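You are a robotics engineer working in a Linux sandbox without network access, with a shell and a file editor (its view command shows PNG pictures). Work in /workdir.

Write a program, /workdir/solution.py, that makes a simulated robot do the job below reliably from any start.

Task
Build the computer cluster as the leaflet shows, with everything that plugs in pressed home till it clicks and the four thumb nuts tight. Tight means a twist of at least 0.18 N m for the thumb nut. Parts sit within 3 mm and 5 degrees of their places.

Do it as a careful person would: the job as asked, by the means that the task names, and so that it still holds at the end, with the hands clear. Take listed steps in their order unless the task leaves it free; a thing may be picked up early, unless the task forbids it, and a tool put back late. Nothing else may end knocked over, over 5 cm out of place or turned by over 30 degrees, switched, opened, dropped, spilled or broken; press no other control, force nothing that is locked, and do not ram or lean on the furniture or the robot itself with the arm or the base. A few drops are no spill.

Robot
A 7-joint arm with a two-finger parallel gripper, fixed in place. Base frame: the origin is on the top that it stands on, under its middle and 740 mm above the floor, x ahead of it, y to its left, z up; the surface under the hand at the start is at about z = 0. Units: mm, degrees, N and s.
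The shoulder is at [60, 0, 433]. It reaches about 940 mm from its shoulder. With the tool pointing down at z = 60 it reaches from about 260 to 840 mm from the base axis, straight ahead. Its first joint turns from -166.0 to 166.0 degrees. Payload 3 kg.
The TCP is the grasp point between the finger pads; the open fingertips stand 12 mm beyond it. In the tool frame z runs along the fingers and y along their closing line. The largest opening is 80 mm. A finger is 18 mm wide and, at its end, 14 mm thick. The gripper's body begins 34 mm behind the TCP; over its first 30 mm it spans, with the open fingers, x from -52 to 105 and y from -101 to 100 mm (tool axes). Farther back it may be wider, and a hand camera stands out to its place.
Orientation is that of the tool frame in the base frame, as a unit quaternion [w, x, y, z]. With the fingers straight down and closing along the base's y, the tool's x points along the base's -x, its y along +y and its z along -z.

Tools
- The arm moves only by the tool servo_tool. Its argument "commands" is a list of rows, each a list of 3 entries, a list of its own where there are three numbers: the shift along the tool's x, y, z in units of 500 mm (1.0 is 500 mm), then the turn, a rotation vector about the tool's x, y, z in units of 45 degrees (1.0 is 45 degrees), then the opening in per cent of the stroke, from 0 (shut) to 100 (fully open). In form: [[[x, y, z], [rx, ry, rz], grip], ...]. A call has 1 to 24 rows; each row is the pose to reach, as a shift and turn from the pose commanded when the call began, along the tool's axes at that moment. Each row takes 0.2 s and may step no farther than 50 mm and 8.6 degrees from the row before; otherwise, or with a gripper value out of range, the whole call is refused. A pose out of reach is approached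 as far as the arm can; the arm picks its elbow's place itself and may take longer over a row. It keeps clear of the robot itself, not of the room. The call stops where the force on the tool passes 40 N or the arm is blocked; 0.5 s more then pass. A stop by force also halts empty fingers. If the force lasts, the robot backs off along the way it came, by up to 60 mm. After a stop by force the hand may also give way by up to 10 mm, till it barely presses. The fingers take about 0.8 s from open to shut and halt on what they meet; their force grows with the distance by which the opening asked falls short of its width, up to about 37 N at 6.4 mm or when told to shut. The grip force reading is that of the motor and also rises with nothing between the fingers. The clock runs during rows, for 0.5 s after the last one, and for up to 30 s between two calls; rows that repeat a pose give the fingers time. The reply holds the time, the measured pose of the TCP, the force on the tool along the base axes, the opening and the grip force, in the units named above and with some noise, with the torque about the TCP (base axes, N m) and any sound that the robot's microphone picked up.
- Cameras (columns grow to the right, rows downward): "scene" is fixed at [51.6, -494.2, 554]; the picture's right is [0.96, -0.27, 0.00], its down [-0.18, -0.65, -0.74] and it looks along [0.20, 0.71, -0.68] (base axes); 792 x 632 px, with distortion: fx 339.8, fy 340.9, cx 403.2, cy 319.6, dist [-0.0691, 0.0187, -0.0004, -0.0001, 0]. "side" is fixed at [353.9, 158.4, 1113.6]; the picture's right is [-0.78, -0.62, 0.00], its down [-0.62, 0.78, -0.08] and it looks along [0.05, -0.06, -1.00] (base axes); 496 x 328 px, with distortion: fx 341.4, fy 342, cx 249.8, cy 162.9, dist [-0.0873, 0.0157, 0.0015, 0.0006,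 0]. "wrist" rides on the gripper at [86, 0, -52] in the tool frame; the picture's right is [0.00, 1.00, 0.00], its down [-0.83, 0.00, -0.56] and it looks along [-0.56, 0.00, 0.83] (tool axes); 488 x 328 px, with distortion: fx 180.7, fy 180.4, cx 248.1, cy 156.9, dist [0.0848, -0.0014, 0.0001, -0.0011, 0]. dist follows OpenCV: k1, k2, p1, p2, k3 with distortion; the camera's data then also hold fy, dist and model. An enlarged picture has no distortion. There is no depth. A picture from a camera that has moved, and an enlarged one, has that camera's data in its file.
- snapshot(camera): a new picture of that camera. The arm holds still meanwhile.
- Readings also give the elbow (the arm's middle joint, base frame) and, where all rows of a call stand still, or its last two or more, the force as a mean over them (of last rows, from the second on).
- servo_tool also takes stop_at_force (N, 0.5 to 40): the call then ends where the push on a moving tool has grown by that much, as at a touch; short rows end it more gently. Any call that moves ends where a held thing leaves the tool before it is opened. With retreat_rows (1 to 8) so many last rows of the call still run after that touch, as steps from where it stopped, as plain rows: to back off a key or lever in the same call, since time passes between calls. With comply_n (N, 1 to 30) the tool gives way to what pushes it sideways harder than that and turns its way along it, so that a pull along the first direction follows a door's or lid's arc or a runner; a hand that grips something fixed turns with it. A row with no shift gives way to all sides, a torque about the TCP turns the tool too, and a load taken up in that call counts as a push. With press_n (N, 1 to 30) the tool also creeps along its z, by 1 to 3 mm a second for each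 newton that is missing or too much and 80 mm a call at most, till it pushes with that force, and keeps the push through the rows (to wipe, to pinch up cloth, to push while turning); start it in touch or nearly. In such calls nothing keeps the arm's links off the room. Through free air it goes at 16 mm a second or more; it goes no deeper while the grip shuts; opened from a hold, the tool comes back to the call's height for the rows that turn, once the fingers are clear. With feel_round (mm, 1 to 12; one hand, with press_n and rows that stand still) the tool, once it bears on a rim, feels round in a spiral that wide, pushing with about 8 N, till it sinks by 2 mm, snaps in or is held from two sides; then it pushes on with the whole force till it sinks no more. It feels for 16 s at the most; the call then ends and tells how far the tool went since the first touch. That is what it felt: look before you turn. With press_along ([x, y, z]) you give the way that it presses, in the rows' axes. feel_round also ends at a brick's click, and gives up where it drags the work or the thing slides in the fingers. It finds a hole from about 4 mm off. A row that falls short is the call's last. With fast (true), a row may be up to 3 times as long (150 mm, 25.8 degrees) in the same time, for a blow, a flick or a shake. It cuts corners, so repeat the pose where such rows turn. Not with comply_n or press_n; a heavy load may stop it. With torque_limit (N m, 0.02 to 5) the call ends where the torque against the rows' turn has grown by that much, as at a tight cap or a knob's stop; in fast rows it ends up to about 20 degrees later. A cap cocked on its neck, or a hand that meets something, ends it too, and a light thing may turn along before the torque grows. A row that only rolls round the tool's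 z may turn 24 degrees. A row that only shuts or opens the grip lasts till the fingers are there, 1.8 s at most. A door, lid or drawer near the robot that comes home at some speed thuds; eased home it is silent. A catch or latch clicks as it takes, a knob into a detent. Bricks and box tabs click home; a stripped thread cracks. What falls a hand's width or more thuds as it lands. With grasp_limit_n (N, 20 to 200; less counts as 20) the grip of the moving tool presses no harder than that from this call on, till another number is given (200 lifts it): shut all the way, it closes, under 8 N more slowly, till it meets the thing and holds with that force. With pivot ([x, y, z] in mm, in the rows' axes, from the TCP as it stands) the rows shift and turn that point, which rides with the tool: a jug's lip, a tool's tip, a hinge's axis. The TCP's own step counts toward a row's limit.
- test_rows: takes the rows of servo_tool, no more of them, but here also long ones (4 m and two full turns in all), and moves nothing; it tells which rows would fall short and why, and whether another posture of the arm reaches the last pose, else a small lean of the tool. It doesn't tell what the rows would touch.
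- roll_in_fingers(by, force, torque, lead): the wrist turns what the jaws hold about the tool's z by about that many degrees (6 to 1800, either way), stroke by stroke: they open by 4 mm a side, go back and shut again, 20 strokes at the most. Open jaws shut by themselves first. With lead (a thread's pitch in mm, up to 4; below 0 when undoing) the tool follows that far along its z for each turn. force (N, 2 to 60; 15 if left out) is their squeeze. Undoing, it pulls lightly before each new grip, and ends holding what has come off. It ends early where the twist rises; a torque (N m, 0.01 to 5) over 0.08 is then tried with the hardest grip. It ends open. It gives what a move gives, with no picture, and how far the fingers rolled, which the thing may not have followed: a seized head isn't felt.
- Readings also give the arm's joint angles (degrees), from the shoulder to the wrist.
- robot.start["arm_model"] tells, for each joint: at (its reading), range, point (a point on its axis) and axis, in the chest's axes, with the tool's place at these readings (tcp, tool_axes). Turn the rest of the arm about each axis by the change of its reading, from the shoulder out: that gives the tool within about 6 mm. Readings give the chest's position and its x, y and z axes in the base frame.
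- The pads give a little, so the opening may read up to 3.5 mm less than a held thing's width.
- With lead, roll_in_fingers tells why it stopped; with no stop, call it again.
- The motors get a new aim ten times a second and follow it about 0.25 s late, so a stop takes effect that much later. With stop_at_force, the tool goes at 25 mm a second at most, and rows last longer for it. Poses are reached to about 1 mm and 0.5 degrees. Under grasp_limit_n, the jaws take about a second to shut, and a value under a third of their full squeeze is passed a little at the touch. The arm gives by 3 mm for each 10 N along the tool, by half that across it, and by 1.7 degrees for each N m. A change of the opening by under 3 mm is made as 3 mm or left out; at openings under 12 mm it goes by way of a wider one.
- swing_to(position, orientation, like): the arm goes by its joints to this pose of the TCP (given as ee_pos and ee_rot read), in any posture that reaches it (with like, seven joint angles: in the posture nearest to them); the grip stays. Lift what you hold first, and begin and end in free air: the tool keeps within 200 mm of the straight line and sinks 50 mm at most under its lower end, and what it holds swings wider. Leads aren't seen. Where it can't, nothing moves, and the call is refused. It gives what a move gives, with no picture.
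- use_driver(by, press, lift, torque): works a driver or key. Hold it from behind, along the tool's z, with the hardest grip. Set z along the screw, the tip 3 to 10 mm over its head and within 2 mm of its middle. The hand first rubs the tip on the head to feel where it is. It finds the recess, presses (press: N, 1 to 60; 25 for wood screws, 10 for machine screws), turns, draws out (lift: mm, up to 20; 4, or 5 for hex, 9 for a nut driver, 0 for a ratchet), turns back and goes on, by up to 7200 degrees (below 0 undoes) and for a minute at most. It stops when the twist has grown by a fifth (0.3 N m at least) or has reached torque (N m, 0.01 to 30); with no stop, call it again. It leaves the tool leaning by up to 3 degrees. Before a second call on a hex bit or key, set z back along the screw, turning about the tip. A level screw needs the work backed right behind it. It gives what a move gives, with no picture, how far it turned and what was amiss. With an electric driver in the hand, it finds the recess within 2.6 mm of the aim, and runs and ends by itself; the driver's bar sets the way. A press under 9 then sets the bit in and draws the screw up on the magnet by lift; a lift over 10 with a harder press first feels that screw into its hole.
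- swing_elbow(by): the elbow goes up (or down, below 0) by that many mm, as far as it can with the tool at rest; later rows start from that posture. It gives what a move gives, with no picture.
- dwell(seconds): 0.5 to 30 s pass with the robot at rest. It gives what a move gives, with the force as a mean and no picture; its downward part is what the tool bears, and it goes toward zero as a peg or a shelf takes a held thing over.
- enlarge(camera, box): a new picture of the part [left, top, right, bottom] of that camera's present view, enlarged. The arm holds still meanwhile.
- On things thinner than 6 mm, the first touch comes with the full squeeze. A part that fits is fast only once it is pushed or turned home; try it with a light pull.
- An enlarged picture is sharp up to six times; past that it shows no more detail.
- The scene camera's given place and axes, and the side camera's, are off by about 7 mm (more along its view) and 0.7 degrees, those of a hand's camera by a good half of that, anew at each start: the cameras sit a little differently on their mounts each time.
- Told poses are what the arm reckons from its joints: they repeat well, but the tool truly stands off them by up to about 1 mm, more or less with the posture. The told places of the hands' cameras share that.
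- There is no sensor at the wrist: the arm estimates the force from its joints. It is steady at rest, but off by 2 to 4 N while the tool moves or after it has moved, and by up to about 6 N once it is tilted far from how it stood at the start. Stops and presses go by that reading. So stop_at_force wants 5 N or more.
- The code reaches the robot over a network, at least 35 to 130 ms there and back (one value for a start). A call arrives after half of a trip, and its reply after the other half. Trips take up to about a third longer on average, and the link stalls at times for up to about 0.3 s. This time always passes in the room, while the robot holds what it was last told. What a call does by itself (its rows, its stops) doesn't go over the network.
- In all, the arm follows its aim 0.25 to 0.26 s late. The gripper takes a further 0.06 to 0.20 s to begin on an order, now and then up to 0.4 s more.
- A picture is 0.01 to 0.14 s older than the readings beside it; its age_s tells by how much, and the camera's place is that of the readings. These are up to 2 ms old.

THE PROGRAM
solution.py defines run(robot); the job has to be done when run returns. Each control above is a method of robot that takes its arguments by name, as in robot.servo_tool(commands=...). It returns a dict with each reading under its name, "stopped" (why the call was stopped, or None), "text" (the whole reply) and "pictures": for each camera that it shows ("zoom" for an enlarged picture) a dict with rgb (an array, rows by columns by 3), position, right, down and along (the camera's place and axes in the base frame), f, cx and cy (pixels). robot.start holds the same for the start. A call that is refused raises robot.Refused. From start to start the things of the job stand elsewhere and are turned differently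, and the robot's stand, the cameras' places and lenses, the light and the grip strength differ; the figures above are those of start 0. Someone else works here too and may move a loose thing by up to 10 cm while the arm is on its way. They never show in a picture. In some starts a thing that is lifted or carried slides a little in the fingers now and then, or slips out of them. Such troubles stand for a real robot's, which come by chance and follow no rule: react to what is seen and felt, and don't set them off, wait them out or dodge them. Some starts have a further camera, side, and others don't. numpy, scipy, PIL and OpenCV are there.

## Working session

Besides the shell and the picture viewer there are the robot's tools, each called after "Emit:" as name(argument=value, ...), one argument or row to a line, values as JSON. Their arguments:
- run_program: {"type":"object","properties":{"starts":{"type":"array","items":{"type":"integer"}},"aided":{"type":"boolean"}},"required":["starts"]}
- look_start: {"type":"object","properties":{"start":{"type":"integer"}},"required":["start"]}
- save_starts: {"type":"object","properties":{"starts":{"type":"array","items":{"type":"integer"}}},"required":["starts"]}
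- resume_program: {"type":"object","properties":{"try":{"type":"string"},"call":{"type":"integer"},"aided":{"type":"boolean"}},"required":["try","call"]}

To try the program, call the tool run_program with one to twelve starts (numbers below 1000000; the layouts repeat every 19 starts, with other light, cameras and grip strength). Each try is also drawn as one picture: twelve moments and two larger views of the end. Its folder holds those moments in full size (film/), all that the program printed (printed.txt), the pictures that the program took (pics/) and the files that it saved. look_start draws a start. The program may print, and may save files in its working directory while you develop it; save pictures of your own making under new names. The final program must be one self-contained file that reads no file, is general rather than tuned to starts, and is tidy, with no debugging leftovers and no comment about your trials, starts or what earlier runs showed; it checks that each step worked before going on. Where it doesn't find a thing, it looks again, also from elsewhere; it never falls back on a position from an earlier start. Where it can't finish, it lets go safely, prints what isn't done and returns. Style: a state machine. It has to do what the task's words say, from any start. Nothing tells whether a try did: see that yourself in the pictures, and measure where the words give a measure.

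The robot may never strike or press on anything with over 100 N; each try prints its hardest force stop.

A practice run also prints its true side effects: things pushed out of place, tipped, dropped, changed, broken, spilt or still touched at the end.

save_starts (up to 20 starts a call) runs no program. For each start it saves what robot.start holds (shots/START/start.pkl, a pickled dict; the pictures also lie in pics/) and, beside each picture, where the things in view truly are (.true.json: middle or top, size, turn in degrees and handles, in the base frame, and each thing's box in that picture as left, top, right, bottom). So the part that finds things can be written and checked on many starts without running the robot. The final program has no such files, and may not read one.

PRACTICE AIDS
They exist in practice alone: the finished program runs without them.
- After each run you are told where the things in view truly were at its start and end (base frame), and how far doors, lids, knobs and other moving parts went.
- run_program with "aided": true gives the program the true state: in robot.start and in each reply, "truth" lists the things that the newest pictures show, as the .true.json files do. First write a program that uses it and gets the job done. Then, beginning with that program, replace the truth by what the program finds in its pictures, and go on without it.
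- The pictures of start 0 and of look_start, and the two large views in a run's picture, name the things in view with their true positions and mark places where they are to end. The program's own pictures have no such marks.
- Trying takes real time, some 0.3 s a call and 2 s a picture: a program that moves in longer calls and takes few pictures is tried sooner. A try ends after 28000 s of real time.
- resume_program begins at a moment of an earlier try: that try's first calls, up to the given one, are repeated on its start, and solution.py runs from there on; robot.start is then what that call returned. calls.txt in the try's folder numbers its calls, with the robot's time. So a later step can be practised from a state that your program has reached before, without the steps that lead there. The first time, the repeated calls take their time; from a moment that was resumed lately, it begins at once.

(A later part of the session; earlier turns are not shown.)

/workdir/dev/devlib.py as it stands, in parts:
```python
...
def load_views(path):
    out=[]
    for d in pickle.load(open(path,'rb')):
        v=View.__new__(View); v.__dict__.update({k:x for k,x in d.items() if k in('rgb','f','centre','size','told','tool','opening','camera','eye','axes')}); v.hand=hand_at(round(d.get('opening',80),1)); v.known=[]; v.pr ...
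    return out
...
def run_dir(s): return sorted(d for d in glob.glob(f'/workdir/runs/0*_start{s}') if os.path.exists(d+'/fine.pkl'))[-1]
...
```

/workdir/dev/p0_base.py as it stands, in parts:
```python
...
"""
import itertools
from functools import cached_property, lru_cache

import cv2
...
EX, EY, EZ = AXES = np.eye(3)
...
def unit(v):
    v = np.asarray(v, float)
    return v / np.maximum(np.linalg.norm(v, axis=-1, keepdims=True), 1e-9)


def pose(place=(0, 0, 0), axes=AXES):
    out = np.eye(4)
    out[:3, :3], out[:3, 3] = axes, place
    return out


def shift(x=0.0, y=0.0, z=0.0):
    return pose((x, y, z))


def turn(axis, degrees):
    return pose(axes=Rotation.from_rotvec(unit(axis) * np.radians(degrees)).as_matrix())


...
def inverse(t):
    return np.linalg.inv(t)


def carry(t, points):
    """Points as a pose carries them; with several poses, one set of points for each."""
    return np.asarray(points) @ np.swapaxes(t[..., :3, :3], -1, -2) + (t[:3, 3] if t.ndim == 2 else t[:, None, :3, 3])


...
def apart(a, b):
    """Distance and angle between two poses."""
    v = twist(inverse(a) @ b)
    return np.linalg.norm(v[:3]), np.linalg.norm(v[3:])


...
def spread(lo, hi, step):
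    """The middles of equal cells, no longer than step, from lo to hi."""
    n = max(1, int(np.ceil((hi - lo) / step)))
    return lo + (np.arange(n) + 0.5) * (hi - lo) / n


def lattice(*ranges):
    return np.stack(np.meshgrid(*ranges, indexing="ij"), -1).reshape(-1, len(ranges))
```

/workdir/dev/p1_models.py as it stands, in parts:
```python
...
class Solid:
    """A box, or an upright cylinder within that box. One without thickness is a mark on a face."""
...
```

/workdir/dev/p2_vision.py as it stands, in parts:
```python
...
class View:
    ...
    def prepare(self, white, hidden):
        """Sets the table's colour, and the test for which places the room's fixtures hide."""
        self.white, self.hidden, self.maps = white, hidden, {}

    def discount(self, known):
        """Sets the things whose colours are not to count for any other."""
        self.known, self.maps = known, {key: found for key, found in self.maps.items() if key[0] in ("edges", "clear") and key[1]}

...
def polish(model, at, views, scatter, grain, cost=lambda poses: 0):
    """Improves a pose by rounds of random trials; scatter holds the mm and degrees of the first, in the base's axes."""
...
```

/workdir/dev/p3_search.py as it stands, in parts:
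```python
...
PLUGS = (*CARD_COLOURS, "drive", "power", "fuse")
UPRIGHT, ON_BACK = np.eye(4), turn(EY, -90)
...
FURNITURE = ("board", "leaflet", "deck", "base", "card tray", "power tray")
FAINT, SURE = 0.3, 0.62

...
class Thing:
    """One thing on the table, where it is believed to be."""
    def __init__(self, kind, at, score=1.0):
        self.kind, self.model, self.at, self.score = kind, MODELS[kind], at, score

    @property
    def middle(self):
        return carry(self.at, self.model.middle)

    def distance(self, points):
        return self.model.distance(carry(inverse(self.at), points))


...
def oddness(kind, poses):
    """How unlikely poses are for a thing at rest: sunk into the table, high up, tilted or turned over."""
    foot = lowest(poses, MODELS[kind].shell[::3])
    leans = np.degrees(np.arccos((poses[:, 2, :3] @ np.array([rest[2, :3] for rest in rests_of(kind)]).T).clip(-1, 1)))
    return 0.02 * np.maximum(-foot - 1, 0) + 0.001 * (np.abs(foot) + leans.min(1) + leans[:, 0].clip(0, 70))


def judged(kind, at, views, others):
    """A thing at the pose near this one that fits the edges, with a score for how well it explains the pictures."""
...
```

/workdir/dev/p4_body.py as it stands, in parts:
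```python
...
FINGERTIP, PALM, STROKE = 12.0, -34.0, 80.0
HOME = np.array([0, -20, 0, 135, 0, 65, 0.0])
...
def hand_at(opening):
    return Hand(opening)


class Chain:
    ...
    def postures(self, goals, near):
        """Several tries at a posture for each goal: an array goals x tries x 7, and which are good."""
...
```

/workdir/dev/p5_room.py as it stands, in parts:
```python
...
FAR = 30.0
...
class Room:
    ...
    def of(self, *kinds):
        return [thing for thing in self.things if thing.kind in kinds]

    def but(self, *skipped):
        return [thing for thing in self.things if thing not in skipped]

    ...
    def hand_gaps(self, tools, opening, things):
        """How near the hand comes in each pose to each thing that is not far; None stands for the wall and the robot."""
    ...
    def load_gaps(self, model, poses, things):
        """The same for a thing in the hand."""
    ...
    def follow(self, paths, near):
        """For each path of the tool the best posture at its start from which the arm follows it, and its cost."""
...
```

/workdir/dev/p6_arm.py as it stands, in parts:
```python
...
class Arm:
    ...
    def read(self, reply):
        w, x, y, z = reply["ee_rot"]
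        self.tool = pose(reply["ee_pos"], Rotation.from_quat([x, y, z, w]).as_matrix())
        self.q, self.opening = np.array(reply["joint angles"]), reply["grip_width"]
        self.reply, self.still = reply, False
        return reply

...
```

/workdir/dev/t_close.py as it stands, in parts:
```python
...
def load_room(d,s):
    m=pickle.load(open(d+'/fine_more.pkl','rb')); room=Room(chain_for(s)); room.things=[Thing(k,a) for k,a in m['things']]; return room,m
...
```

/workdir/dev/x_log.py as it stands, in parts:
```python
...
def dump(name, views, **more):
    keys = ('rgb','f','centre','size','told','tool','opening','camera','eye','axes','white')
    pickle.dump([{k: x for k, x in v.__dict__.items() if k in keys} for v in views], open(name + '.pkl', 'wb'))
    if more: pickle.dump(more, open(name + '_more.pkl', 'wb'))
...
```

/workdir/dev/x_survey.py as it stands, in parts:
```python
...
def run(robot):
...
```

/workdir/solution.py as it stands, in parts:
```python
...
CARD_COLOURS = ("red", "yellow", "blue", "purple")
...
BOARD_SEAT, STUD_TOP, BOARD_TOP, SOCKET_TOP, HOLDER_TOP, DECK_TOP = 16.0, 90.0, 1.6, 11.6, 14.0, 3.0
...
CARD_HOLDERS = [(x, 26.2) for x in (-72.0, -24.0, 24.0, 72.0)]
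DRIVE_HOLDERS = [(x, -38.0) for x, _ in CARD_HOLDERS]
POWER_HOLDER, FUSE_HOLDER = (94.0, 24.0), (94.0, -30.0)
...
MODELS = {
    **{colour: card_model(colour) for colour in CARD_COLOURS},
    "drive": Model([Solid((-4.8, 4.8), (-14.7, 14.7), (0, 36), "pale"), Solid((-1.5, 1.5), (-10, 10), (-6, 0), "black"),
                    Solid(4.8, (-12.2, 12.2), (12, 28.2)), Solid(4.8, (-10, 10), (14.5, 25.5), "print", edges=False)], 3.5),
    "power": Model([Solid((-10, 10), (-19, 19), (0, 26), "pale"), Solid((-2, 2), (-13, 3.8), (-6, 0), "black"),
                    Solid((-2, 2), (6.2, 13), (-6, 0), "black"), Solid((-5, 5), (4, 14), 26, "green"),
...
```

```bash
cd /workdir/dev; git init -q 2>/dev/null; git add -A . >/dev/null 2>&1; git -c user.name=a -c user.email=a@b commit -qm base 2>/dev/null; mv p6_arm.py p7_arm.py; mv p7_eyes.py p8_eyes.py
cat > p6_plan.py <<'E'
# ----------------------------------------------------------------------------- grips and moves

HALF_TURNS = [UPRIGHT, turn(EZ, 180)]
SPINS = [turn(EZ, yaw) for yaw in range(0, 360, 20)]
ALIKE = {"fuse": HALF_TURNS, "deck": HALF_TURNS, "nut": SPINS,
         "spacer": SPINS + [spin @ shift(z=60) @ turn(EX, 180) for spin in SPINS]}

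# the blocks by which things can be held, each with the axis along which the jaws close
HOLDS = {
    "card": [(MODELS["red"].solids[0], 1), (MODELS["red"].solids[1], 1), (Solid((-3.7, 12.2), (-18, 18), (4, 35.8)), 0)],
    **{kind: [(MODELS[kind].solids[0], axis) for axis in (0, 1)] for kind in ("drive", "power", "fuse", "deck")},
    "spacer": [(Solid((-3, 3), (-7.5, 7.5), (0, 60)), 1)], "nut": [(Solid((-3, 3), (-12.7, 12.7), (5, 16)), 1)],
    "board": [(solid, 0) for solid in MODELS["board"].solids if solid.colour in ("blue", "yellow")],
}
PLAY, CLOSEST, IN_THE_WAY, HOVER = 3.5, 1.0, 5.0, 50.0


def alike(kind):
    return np.array(ALIKE.get(kind, [UPRIGHT]))


class Grips:
    """Ways to hold a thing: the tool's poses in its frame, the widths held, costs, and a number for each direction."""

    def __init__(self, tools, widths, costs, families):
        self.tools, self.widths, self.costs, self.families = (np.array(v) for v in (tools, widths, costs, families))

    def only(self, rows):
        return Grips(self.tools[rows], self.widths[rows], self.costs[rows], self.families[rows])


@lru_cache(maxsize=2)
def grips_of(kind):
    """All grips on a kind of thing. Good ones cover much of a block's face and lie near the thing's middle."""
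    pad, found = lattice(spread(-9, 9, 1.5), [0], spread(-5.5, FINGERTIP, 1.5)), []
    for block, axis in HOLDS["card" if kind in CARD_COLOURS else kind]:
        frame, half = pose(block.middle, np.roll(AXES, axis - 1, 0)), np.roll(block.half, 1 - axis)
        across, along = (spread(-end - 11, end + 11, np.clip(end / 3, 1, 3)) for end in half[::2])
        places = lattice(across, [0], along)
        for tilt in range(0, 360, 5):
            points = places[:, None] + carry(turn(EY, tilt), pad)
            touch = (0.5 + (half - np.abs(points))[..., ::2] / 1.5).clip(0, 1).prod(-1)
            area = touch.sum(1) * 1.5 ** 2
            centres = (points * touch[..., None]).sum(1) / (touch.sum(1, keepdims=True) + 1e-6)
            lever = np.linalg.norm(carry(frame, centres) - MODELS[kind].middle, axis=1)
            astray = np.linalg.norm(centres - places - 3 * turn(EY, tilt)[:3, 2], axis=1)
            cost, good = 60 / (area + 1) + (lever / 30) ** 2 + (astray / 14) ** 2, area > 14
            for side in HALF_TURNS:
                tools = np.tile(np.float32(frame @ turn(EY, tilt) @ side), (good.sum(), 1, 1))
                tools[:, :3, 3] = carry(frame, places[good])
                found.append((tools, np.full(len(tools), 2 * half[1]), cost[good], np.full(len(tools), len(found))))
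    return Grips(*map(np.concatenate, zip(*found)))


def way_up(tools):
    """The direction in which the fingers leave a thing: as nearly upward as runs along their pads."""
    return unit(EZ - tools[..., :3, 1] * tools[..., 2, 1:2])


def tightness(gap, blocked=np.inf):
    return np.where(gap < CLOSEST, blocked, np.exp(-np.maximum(gap - CLOSEST, 0) / 2.5))


class Site:
    """Somewhere for a thing to be: poses in a host's frame or on the table, and how deep it goes in there."""

    def __init__(self, use, host, poses, depth=0.0, cost=0.0):
        self.use, self.host, self.local, self.depth, self.cost = use, host, np.array(poses), depth, cost

    @property
    def poses(self):
        return self.host.at @ self.local if self.host else self.local


class End:
    """One end of a move: what each grip costs in each pose of the thing there, as far as that has been checked."""

    GUESS = (0.5, 0.5)  # what the checks for clearance and for reach usually add

    def __init__(self, room, thing, sites, grips, near):
        self.room, self.thing, self.grips, self.near = room, thing, grips, near
        self.sites = [site for site in sites for _ in site.local]
        self.poses = np.vstack([site.poses for site in sites])
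        self.cost = np.array([self.first_cost(site, at) for site, at in zip(self.sites, self.poses)], np.float32)
        self.cleared, self.reached = np.zeros(self.cost.shape, bool), {}

    def first_cost(self, site, at):
        rows = np.float32(at[2]) @ self.grips.tools
        tilt, cost = np.degrees(np.arccos(np.clip(-rows[:, 2], -1, 1))), np.full(len(rows), np.inf)
        for width in np.unique(self.grips.widths):
            fit = (tilt < 72) & (self.grips.widths == width)
            floor = (rows[fit, :3] @ hand_at(round(width + 2 * PLAY, 1)).corners.T).min(1, initial=1e3) + rows[fit, 3]
            cost[fit] = tightness(floor) + (tilt[fit] / (70 if site.use in ("table", "holder", "here") else 25)) ** 2
        return cost + site.cost + sum(self.GUESS)

    def paths(self, places, rows):
        """The tool's poses from above down to the grip."""
        tools = self.poses[places] @ self.grips.tools[rows]
        rise = np.array([self.sites[k].depth for k in places])[:, None] + HOVER
        paths = np.repeat(tools[:, None], 5, 1)
        paths[..., :3, 3] += (rise * [1, 0.55, 0.28, 0.1, 0])[..., None] * way_up(tools)[:, None]
        return paths

    def gaps(self, places, rows):
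        """How near the hand and the thing come to each other thing on the way."""
        paths, model, gaps = self.paths(places, rows), self.thing.model, {}
        others, site = self.room.but(self.thing), self.sites[places[0]]
        for width in np.unique(self.grips.widths[rows]):
            some, opening = self.grips.widths[rows] == width, round(width + 2 * PLAY, 1)
            found = [self.room.hand_gaps(paths[some].reshape(-1, 4, 4), opening, others)]
            own = inverse(paths[some][:, 2:]) @ self.poses[places[some], None]
            found.append({self.thing: hand_at(opening).distance(carry(own.reshape(-1, 4, 4), model.shell)).min(1)})
            if site.use != "here":
                loads = paths[some][:, 1:] @ inverse(self.grips.tools[rows[some]])[:, None]
                found.append(self.room.load_gaps(model, loads.reshape(-1, 4, 4), [t for t in others if t.loose or not site.host]))
            for other, gap in itertools.chain(*(f.items() for f in found)):
                gaps.setdefault(other, np.full(len(rows), FAR))
                gaps[other][some] = np.minimum(gaps[other][some], gap.reshape(some.sum(), -1).min(1))
        return {other: gap - (other.doubt if other not in (None, self.thing) else 0) for other, gap in gaps.items()}

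    def movable(self, other):
        return other not in (None, self.thing) and other.loose

    def check_clearance(self, rows):
        places = self.cost[:, rows].argmin(0)
        places, rows = places[~self.cleared[places, rows]], rows[~self.cleared[places, rows]]
        if len(rows):
            self.cleared[places, rows] = True
            self.cost[places, rows] += sum(tightness(gap, IN_THE_WAY if self.movable(other) else np.inf)
                                           for other, gap in self.gaps(places, rows).items()) - self.GUESS[0]
        return len(rows)

    def check_reach(self, rows):
        keys = zip(self.cost[:, rows].argmin(0), self.grips.families[rows])
        new = {key: row for key, row in list(zip(keys, rows))[::-1] if key not in self.reached}
        if new:
            paths = self.paths(np.array([place for place, _ in new]), np.array(list(new.values())))
            for (place, family), q, cost in zip(new, *self.room.follow(paths[:, ::2], self.near)):
                self.reached[place, family] = q
                self.cost[place, self.grips.families == family] += 0.4 * cost - self.GUESS[1]
        return len(new)

    def checked(self, row):
        place = self.cost[:, row].argmin()
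        return self.cleared[place, row] and (place, self.grips.families[row]) in self.reached

    def choice(self, row):
        place = self.cost[:, row].argmin()
        gaps = self.gaps(np.array([place]), np.array([row]))
        blockers = [other for other, gap in gaps.items() if gap[0] < CLOSEST]
        return Stop(self.sites[place], self.poses[place], self.reached[place, self.grips.families[row]], blockers)


Stop = namedtuple("Stop", "site at q blockers")
Move = namedtuple("Move", "cost grip width stops")


def plan(room, thing, grips, ends, near, limit=np.inf):
    """The cheapest grip that works at each end of a move; an end is a list of sites. None if none costs under limit."""
    for sites in ends:
        grips = grips.only(np.isfinite(End(room, thing, sites, grips, near).cost.min(0)))
    ends = [End(room, thing, sites, grips, near) for sites in ends]
    for _ in range(150):
        total = grips.costs + sum(end.cost.min(0) for end in ends)
        rows = np.argsort(total)[:min(1500, (total < limit).sum())]
        if not len(rows):
            break
        if all(end.checked(rows[0]) for end in ends):
            best = rows[0]
            return Move(total[best], np.float64(grips.tools[best]), grips.widths[best], [end.choice(best) for end in ends])
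        leaders = rows[np.sort(np.unique(grips.families[rows], return_index=True)[1])[:12]]
        if not any(end.check_reach(leaders) for end in ends):
            any(end.check_clearance(rows[np.unique(np.r_[:24, :len(rows):40].clip(None, len(rows) - 1))]) for end in ends)
    return None


E
python3 - <<'E'
s=open('p0_base.py').read()
s=s.replace("import itertools\n","import itertools\nfrom collections import namedtuple\n")
open('p0_base.py','w').write(s)
s=open('p3_search.py').read()
s=s.replace('''        self.kind, self.model, self.at, self.score = kind, MODELS[kind], at, score
''','''        self.kind, self.model, self.at, self.score = kind, MODELS[kind], at, score
        self.site, self.doubt = None, 3.0

    @property
    def loose(self):
        """Whether it is a part that is not built in yet."""
        return self.kind not in FIXTURES and (self.site is None or self.site.use == "holder")
''')
s=s.replace('''FAINT, SURE =''','''FIXTURES = ("stand", "leaflet", "base", "card tray", "power tray")
FAINT, SURE =''')
open('p3_search.py','w').write(s)
E
cat > t_plan.py <<'E'
from t_close import *
def refined_room(s):
    f=f'/tmp/room{s}.pkl'; d=run_dir(s); room,m=load_room(d,s)
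    if os.path.exists(f): room.things=[Thing(k,a) for k,a in pickle.load(open(f,'rb'))]
    else:
        for g in sorted(glob.glob(d+'/close??.pkl')):
            more=pickle.load(open(g[:-4]+'_more.pkl','rb')); V=load_views(g); kind=more['kind']
            me=min(room.of(kind),key=lambda t:np.abs(t.at-more['at']).sum()); others=room.but(me)
            for v in V: v.prepare(m['white'],room.hidden); v.discount(others)
            at=polish(me.model,me.at,V,(2,2,3,4,4,4) if kind not in FURNITURE else (2,2,.01,.01,.01,1),1.5,lambda p:oddness(kind,p))
            new=judged(kind,at,V,others); me.at=new.at
            if new.score<.45: room.things.remove(me)
        pickle.dump([(t.kind,t.at) for t in room.things],open(f,'wb'))
    for t in room.things: t.doubt=0
    return room
def describe(m,t0):
    if m is None: return f'NONE {time.process_time()-t0:.1f}s'
    out=f'{m.cost:.1f} w{m.width:.0f} tcp{np.round(m.grip[:3,3]).astype(int)}'
    for st in m.stops:
        tool=st.at@m.grip; out+=f' {np.degrees(np.arccos(-tool[2,2]))*np.sign(tool[2,0]+1e-3):.0f}°'+(str([b.kind for b in st.blockers]) if st.blockers else '')
    return out+f' {time.process_time()-t0:.1f}s'
def holders(room,t):
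    tray,=room.of('card tray' if t.kind not in('power','fuse') else 'power tray')
    P={'drive':DRIVE_HOLDERS,'power':[POWER_HOLDER],'fuse':[FUSE_HOLDER]}.get(t.kind,CARD_HOLDERS)
    return [Site('holder',tray,[shift(*p,HOLDER_TOP)@h for h in HALF_TURNS],7) for p in P]
if __name__=='__main__':
  for s in map(int,sys.argv[1:]):
    room=refined_room(s)
    for t in room.of(*PLUGS):
        t0=time.process_time(); m=plan(room,t,grips_of(t.kind),[[Site('here',None,t.at@alike(t.kind))],holders(room,t)],HOME)
        print(s,t.kind,t.middle.round(),describe(m,t0),flush=True)
E
python3 t_plan.py 4 9
```

```text
4 red [367. 765.   8.] 4.8 w44 tcp[19  0 34] 40° -50° 3.2s
4 yellow [488. 677.  15.] NONE 1.4s
4 blue [482. 508.   8.] NONE 1.2s
4 purple [530. 674.   8.] NONE 1.0s
4 fuse [ 349. -132.    2.] 8.4 w18 tcp[-14   0  13] 50° -40° 0.8s
4 drive [439. 417.   5.] NONE 1.1s
4 drive [171. 352.   5.] 5.2 w29 tcp[14  0 28] 50° -40° 0.6s
4 drive [281. 606.  15.] 3.7 w29 tcp[ 8  0 34] -27° 55° 2.0s
4 drive [474. 579.  10.] NONE 0.0s
4 power [560.  67.   9.] 3.4 w38 tcp[10  0 25] -24° 65° 0.7s
9 red [525. 310.   7.] 3.6 w44 tcp[19  0 28] 50° -40° 3.1s
9 yellow [503. 459.   8.] 4.0 w44 tcp[19  0 34] -25° 65° 3.9s
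9 blue [437. 140.   7.] 3.7 w44 tcp[19  0 31] -35° 55° 2.4s
9 purple [412. 461.   8.] 3.5 w44 tcp[19  0 28] -26° 65° 2.2s
9 fuse [ 292. -408.    3.] 23.1 w18 tcp[-14   0  13] 51°['spacer', 'spacer'] -40°['spacer'] 0.8s
9 drive [432.  85.   5.] 5.6 w29 tcp[14  0 25] -20° 70° 1.3s
9 drive [386. 199.   5.] 6.7 w29 tcp[15  0 28] -20° 70° 0.6s
9 drive [286. 243.   5.] 4.9 w29 tcp[14  0 31] -25° 65° 0.8s
9 drive [152. 374.   5.] 9.0 w29 tcp[12  0 25] -29°['board'] 60° 0.7s
9 power [ 573. -307.   10.] 5.0 w38 tcp[10  0 30] 40° -50° 0.9s
```

```bash
cd /workdir/dev; cat > /tmp/d.py <<'E'
import sys; sys.path.insert(0,'/workdir/dev')
from t_plan import *
import cProfile,pstats
room=refined_room(9); t=room.of('drive')[2]; print(t.middle,t.at[2]); g=grips_of('drive'); print(len(g.costs))
E1=End(room,t,[Site('here',None,[t.at])],g,HOME); E2=End(room,t,holders(room,t),g,HOME)
tot=g.costs+E1.cost.min(0)+E2.cost.min(0); print(np.isfinite(tot).sum())
for r in np.argsort(tot)[:400:25]:
    tool=t.at@g.tools[r]; print(g.tools[r][:3,3],np.round(np.degrees(np.arccos(-tool[2,2]))*np.sign(tool[2,0])),g.costs[r].round(2),E1.cost[0,r].round(2),E2.cost[:,r].min().round(2),{getattr(k,'kind',k):v.round(1) for k,v in E2.gaps(np.array([E2.cost[:,r].argmin()]),np.array([r])).items() if v<10})
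t=room.of('yellow')[0]; grips_of('yellow')
cProfile.run("plan(room,t,grips_of(t.kind),[[Site('here',None,t.at@alike(t.kind))],holders(room,t)],HOME)",'/tmp/p'); pstats.Stats('/tmp/p').sort_stats('cumtime').print_stats(14)
E
python3 /tmp/d.py | cut -c1-170
```

```text
[285.69 242.82   4.78] [ 1.   -0.02  0.01  4.69]
77056
158
[11.86  0.   25.31] -25.0 1.03 1.99 1.9 {'card tray': array([9.4]), 'purple': array([4.7]), 'drive': array([3.5])}
[13.56  0.   22.41] -35.0 1.65 1.81 1.62 {'card tray': array([6.1]), 'drive': array([3.5])}
[11.86  0.   34.03] 50.0 1.6 2.34 1.33 {'drive': array([3.5])}
[13.56  0.   34.03] -20.0 2.21 1.46 2.01 {'purple': array([7.]), 'drive': array([3.5])}
[15.25  0.   31.12] -30.0 2.9 1.42 1.73 {'drive': array([3.5])}
[15.25  0.   34.03] 50.0 3.55 1.72 1.33 {'drive': array([3.5])}
[15.25  0.   31.12] 55.0 3.76 2.55 1.25 {'drive': array([3.5])}
[10.17  0.   36.93] -85.0 3.69 inf inf {'board': array([-23.9]), 'card tray': array([-27.2]), 'purple': array([-6.9]), 'drive': array([-16.3])}
[ 0.   -4.28 -3.74] 89.0 1.0 inf inf {'board': array([-28.2]), 'card tray': array([-3.5]), 'drive': array([3.5])}
[  0.   -18.52  34.03] 89.0 1.22 inf inf {'board': array([-14.9]), 'drive': array([3.5])}
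[ 0.    7.12 28.22] 89.0 0.54 inf inf {'board': array([-12.5]), 'drive': array([3.5])}
[  0.   -12.82  36.93] 89.0 1.04 inf inf {'board': array([-13.8]), 'drive': array([3.5])}
[ 0.   -7.12 -6.64] -89.0 1.92 inf inf {'board': array([-27.5]), 'card tray': array([-4.9]), 'drive': array([3.5])}
[  0.   -12.82   2.07] -89.0 0.63 inf inf {'board': array([-24.]), 'card tray': array([-1.4]), 'drive': array([3.5])}
[ 0.   12.82  4.98] -89.0 0.91 inf inf {'board': array([-13.1]), 'card tray': array([-2.8]), 'drive': array([3.5])}
[ 0.   -7.12  2.07] -89.0 0.48 inf inf {'board': array([-24.4]), 'card tray': array([-1.4]), 'drive': array([3.5])}
Sun Dec 27 09:03:21 2026    /tmp/p

         387810 function calls (387502 primitive calls) in 3.157 seconds

   Ordered by: cumulative time
   List reduced from 237 to 14 due to restriction <14>

   ncalls  tottime  percall  cumtime  percall filename:lineno(function)
        1    0.000    0.000    3.157    3.157 {built-in method builtins.exec}
        1    0.000    0.000    3.157    3.157 <string>:1(<module>)
        1    0.005    0.005    3.157    3.157 /workdir/dev/p6_plan.py:158(plan)
  468/160    0.001    0.000    3.096    0.019 {built-in method builtins.any}
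      154    0.001    0.000    2.588    0.017 /workdir/dev/p6_plan.py:173(<genexpr>)
       75    0.014    0.000    2.579    0.034 /workdir/dev/p6_plan.py:104(gaps)
       81    0.004    0.000    2.576    0.032 /workdir/dev/p6_plan.py:124(check_clearance)
       75    0.046    0.001    2.188    0.029 /workdir/dev/p5_room.py:45(hand_gaps)
      417    0.008    0.000    1.657    0.004 /workdir/dev/p4_body.py:44(distance)
     2502    1.172    0.000    1.542    0.001 /workdir/dev/p4_body.py:11(distance)
    19816    0.844    0.000    0.844    0.000 {method 'reduce' of 'numpy.ufunc' objects}
     5857    0.009    0.000    0.580    0.000 {method 'max' of 'numpy.ndarray' objects}
      402    0.002    0.000    0.542    0.001 /workdir/dev/p3_search.py:32(distance)
```

```bash
cd /workdir/dev; python3 - <<'E'
s=open('p6_plan.py').read()
a=s.index('class End:'); b=s.index('Stop = namedtuple')
new='''class End:
    """One end of a move: what each grip costs in each pose of the thing there, as far as that has been checked."""

    def __init__(self, room, thing, sites, grips, near):
        self.room, self.thing, self.grips, self.near = room, thing, grips, near
        self.sites = [site for site in sites for _ in site.local]
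        self.poses = np.vstack([site.poses for site in sites])
        self.plain = np.array([self.plain_cost(site, at) for site, at in zip(self.sites, self.poses)], np.float32)
        self.tight, self.effort = np.full_like(self.plain, 0.15), np.full_like(self.plain, 0.4)
        self.blockers, self.postures = {}, {}

    @property
    def cost(self):
        return self.plain + self.tight + self.effort

    def plain_cost(self, site, at):
        """What the hand's tilt and its nearness to the table cost."""
        rows = np.float32(at[2]) @ self.grips.tools
        tilt, cost = np.degrees(np.arccos(np.clip(-rows[:, 2], -1, 1))), np.full(len(rows), np.inf)
        for width in np.unique(self.grips.widths):
            fit = (tilt < 72) & (self.grips.widths == width)
            floor = (rows[fit, :3] @ hand_at(round(width + 2 * PLAY, 1)).corners.T).min(1, initial=1e3) + rows[fit, 3]
            cost[fit] = site.cost + tightness(floor) + (tilt[fit] / (25 if site.use == "goal" else 65)) ** 2
        return cost

    def paths(self, places, rows):
        """The tool's poses from above down to the grip."""
        tools = self.poses[places] @ self.grips.tools[rows]
        rise = np.array([self.sites[k].depth for k in places])[:, None] + HOVER
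        paths = np.repeat(tools[:, None], 5, 1)
        paths[..., :3, 3] += (rise * [1, 0.55, 0.28, 0.1, 0])[..., None] * way_up(tools)[:, None]
        return paths

    def gaps(self, place, row):
        """How near the hand and the thing come to each other thing on the way."""
        path, site, model = self.paths([place], [row])[0], self.sites[place], self.thing.model
        opening, others = round(self.grips.widths[row] + 2 * PLAY, 1), self.room.but(self.thing)
        gaps = {other: gap.min() for other, gap in self.room.hand_gaps(path, opening, others).items()}
        if site.use != "here":
            others = [other for other in others if other.loose or site.use == "table"]
            for other, gap in self.room.load_gaps(model, path @ inverse(self.grips.tools[row]), others).items():
                gaps[other] = min(gaps.get(other, FAR), gap.min())
        gaps = {other: gap - (other.doubt if other else 0) for other, gap in gaps.items()}
        own = hand_at(opening).distance(carry(inverse(path[2:]) @ self.poses[place], model.shell)).min()
        return {**gaps, self.thing: own if own < PLAY - 0.5 else FAR}

    def check_clearance(self, rows):
        """Checks some grips; the others of their direction can have at most as much more room as they lie apart."""
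        new = [key for key in zip(self.cost[:, rows].argmin(0), rows) if key not in self.blockers]
        for place, row in new:
            kin = np.flatnonzero(self.grips.families == self.grips.families[row])
            off = np.linalg.norm(self.grips.tools[kin, :3, 3] - self.grips.tools[row, :3, 3], axis=1)
            gaps = self.gaps(place, row)
            movable = [other for other in gaps if other not in (None, self.thing) and other.loose]
            least = sum(tightness(gap + off, IN_THE_WAY if other in movable else np.inf) for other, gap in gaps.items())
            self.tight[place, row] = 0
            self.tight[place, kin] = np.maximum(self.tight[place, kin], least)
            self.blockers[place, row] = [other for other in movable if gaps[other] < CLOSEST]
        return len(new)

    def check_reach(self, rows):
        keys = zip(self.cost[:, rows].argmin(0), self.grips.families[rows])
        new = {key: row for key, row in zip(keys, rows) if key not in self.postures}
        if new:
            paths = self.paths([place for place, _ in new], list(new.values()))
            for (place, family), q, cost in zip(new, *self.room.follow(paths[:, ::2], self.near)):
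                self.postures[place, family] = q
                self.effort[place, self.grips.families == family] = 0.4 * cost
        return len(new)

    def stop(self, row):
        """The best way to use this grip, or None if that has yet to be checked."""
        place = self.cost[:, row].argmin()
        q, blockers = self.postures.get((place, self.grips.families[row])), self.blockers.get((place, row))
        return None if q is None or blockers is None else Stop(self.sites[place], self.poses[place], q, blockers)


Stop = namedtuple("Stop", "site at q blockers")
Move = namedtuple("Move", "cost grip width stops")


def plan(room, thing, grips, ends, near, limit=np.inf):
    """The cheapest grip that works at each end of a move; an end is a list of sites. None if none costs under limit."""
    for sites in ends:
        grips = grips.only(np.isfinite(End(room, thing, sites, grips, near).plain.min(0)))
    ends = [End(room, thing, sites, grips, near) for sites in ends]
    for _ in range(300):
        total = grips.costs + sum(end.cost.min(0) for end in ends)
        rows = np.argsort(total)[:(total < limit).sum()]
        if not len(rows):
            break
        best, stops = rows[0], [end.stop(rows[0]) for end in ends]
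        if all(stops):
            return Move(total[best], np.float64(grips.tools[best]), grips.widths[best], stops)
        leaders = rows[np.sort(np.unique(grips.families[rows], return_index=True)[1])]
        if not any(end.check_clearance(leaders[:2]) for end in ends):
            any(end.check_reach(leaders[:10]) for end in ends)
    return None


'''
s=s[:a]+new
s=s.replace("np.clip(end / 3, 1, 3)","np.clip(end / 7, 0.7, 2.5)")
open('p6_plan.py','w').write(s)
E
python3 t_plan.py 4 9
```

```text
4 red [367. 765.   8.] 3.8 w44 tcp[19  0 29] -25° 65° 3.1s
4 yellow [488. 677.  15.] NONE 3.6s
4 blue [482. 508.   8.] NONE 2.7s
4 purple [530. 674.   8.] NONE 2.9s
4 fuse [ 349. -132.    2.] 7.8 w18 tcp[-14   0  13] 50° -40° 3.4s
4 drive [439. 417.   5.] NONE 1.9s
4 drive [171. 352.   5.] 4.5 w29 tcp[13  0 22] 50° -40° 0.4s
4 drive [281. 606.  15.] 3.2 w29 tcp[ 9  0 34] -22° 60° 1.1s
4 drive [474. 579.  10.] NONE 0.1s
4 power [560.  67.   9.] 2.8 w38 tcp[12  0 24] -24° 65° 1.7s
9 red [525. 310.   7.] 3.1 w44 tcp[19  0 31] -35° 55° 3.3s
9 yellow [503. 459.   8.] 3.3 w44 tcp[18  0 29] -25° 65° 3.1s
9 blue [437. 140.   7.] 3.4 w44 tcp[18  0 34] 45° -45° 3.1s
9 purple [412. 461.   8.] 2.8 w44 tcp[18  0 29] -26° 65° 3.5s
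9 fuse [ 292. -408.    3.] 22.0 w18 tcp[-13   0  13] 51°['spacer', 'spacer'] -40°['spacer'] 3.3s
9 drive [432.  85.   5.] 5.1 w29 tcp[13  0 24] -20° 70° 1.9s
9 drive [386. 199.   5.] 6.0 w29 tcp[15  0 29] -20° 70° 0.8s
9 drive [286. 243.   5.] 4.3 w29 tcp[12  0 29] -25° 65° 0.3s
9 drive [152. 374.   5.] 7.4 w29 tcp[11  0 41] 44° -45° 0.4s
9 power [ 573. -307.   10.] 4.3 w38 tcp[10  0 31] 40° -50° 2.2s
```

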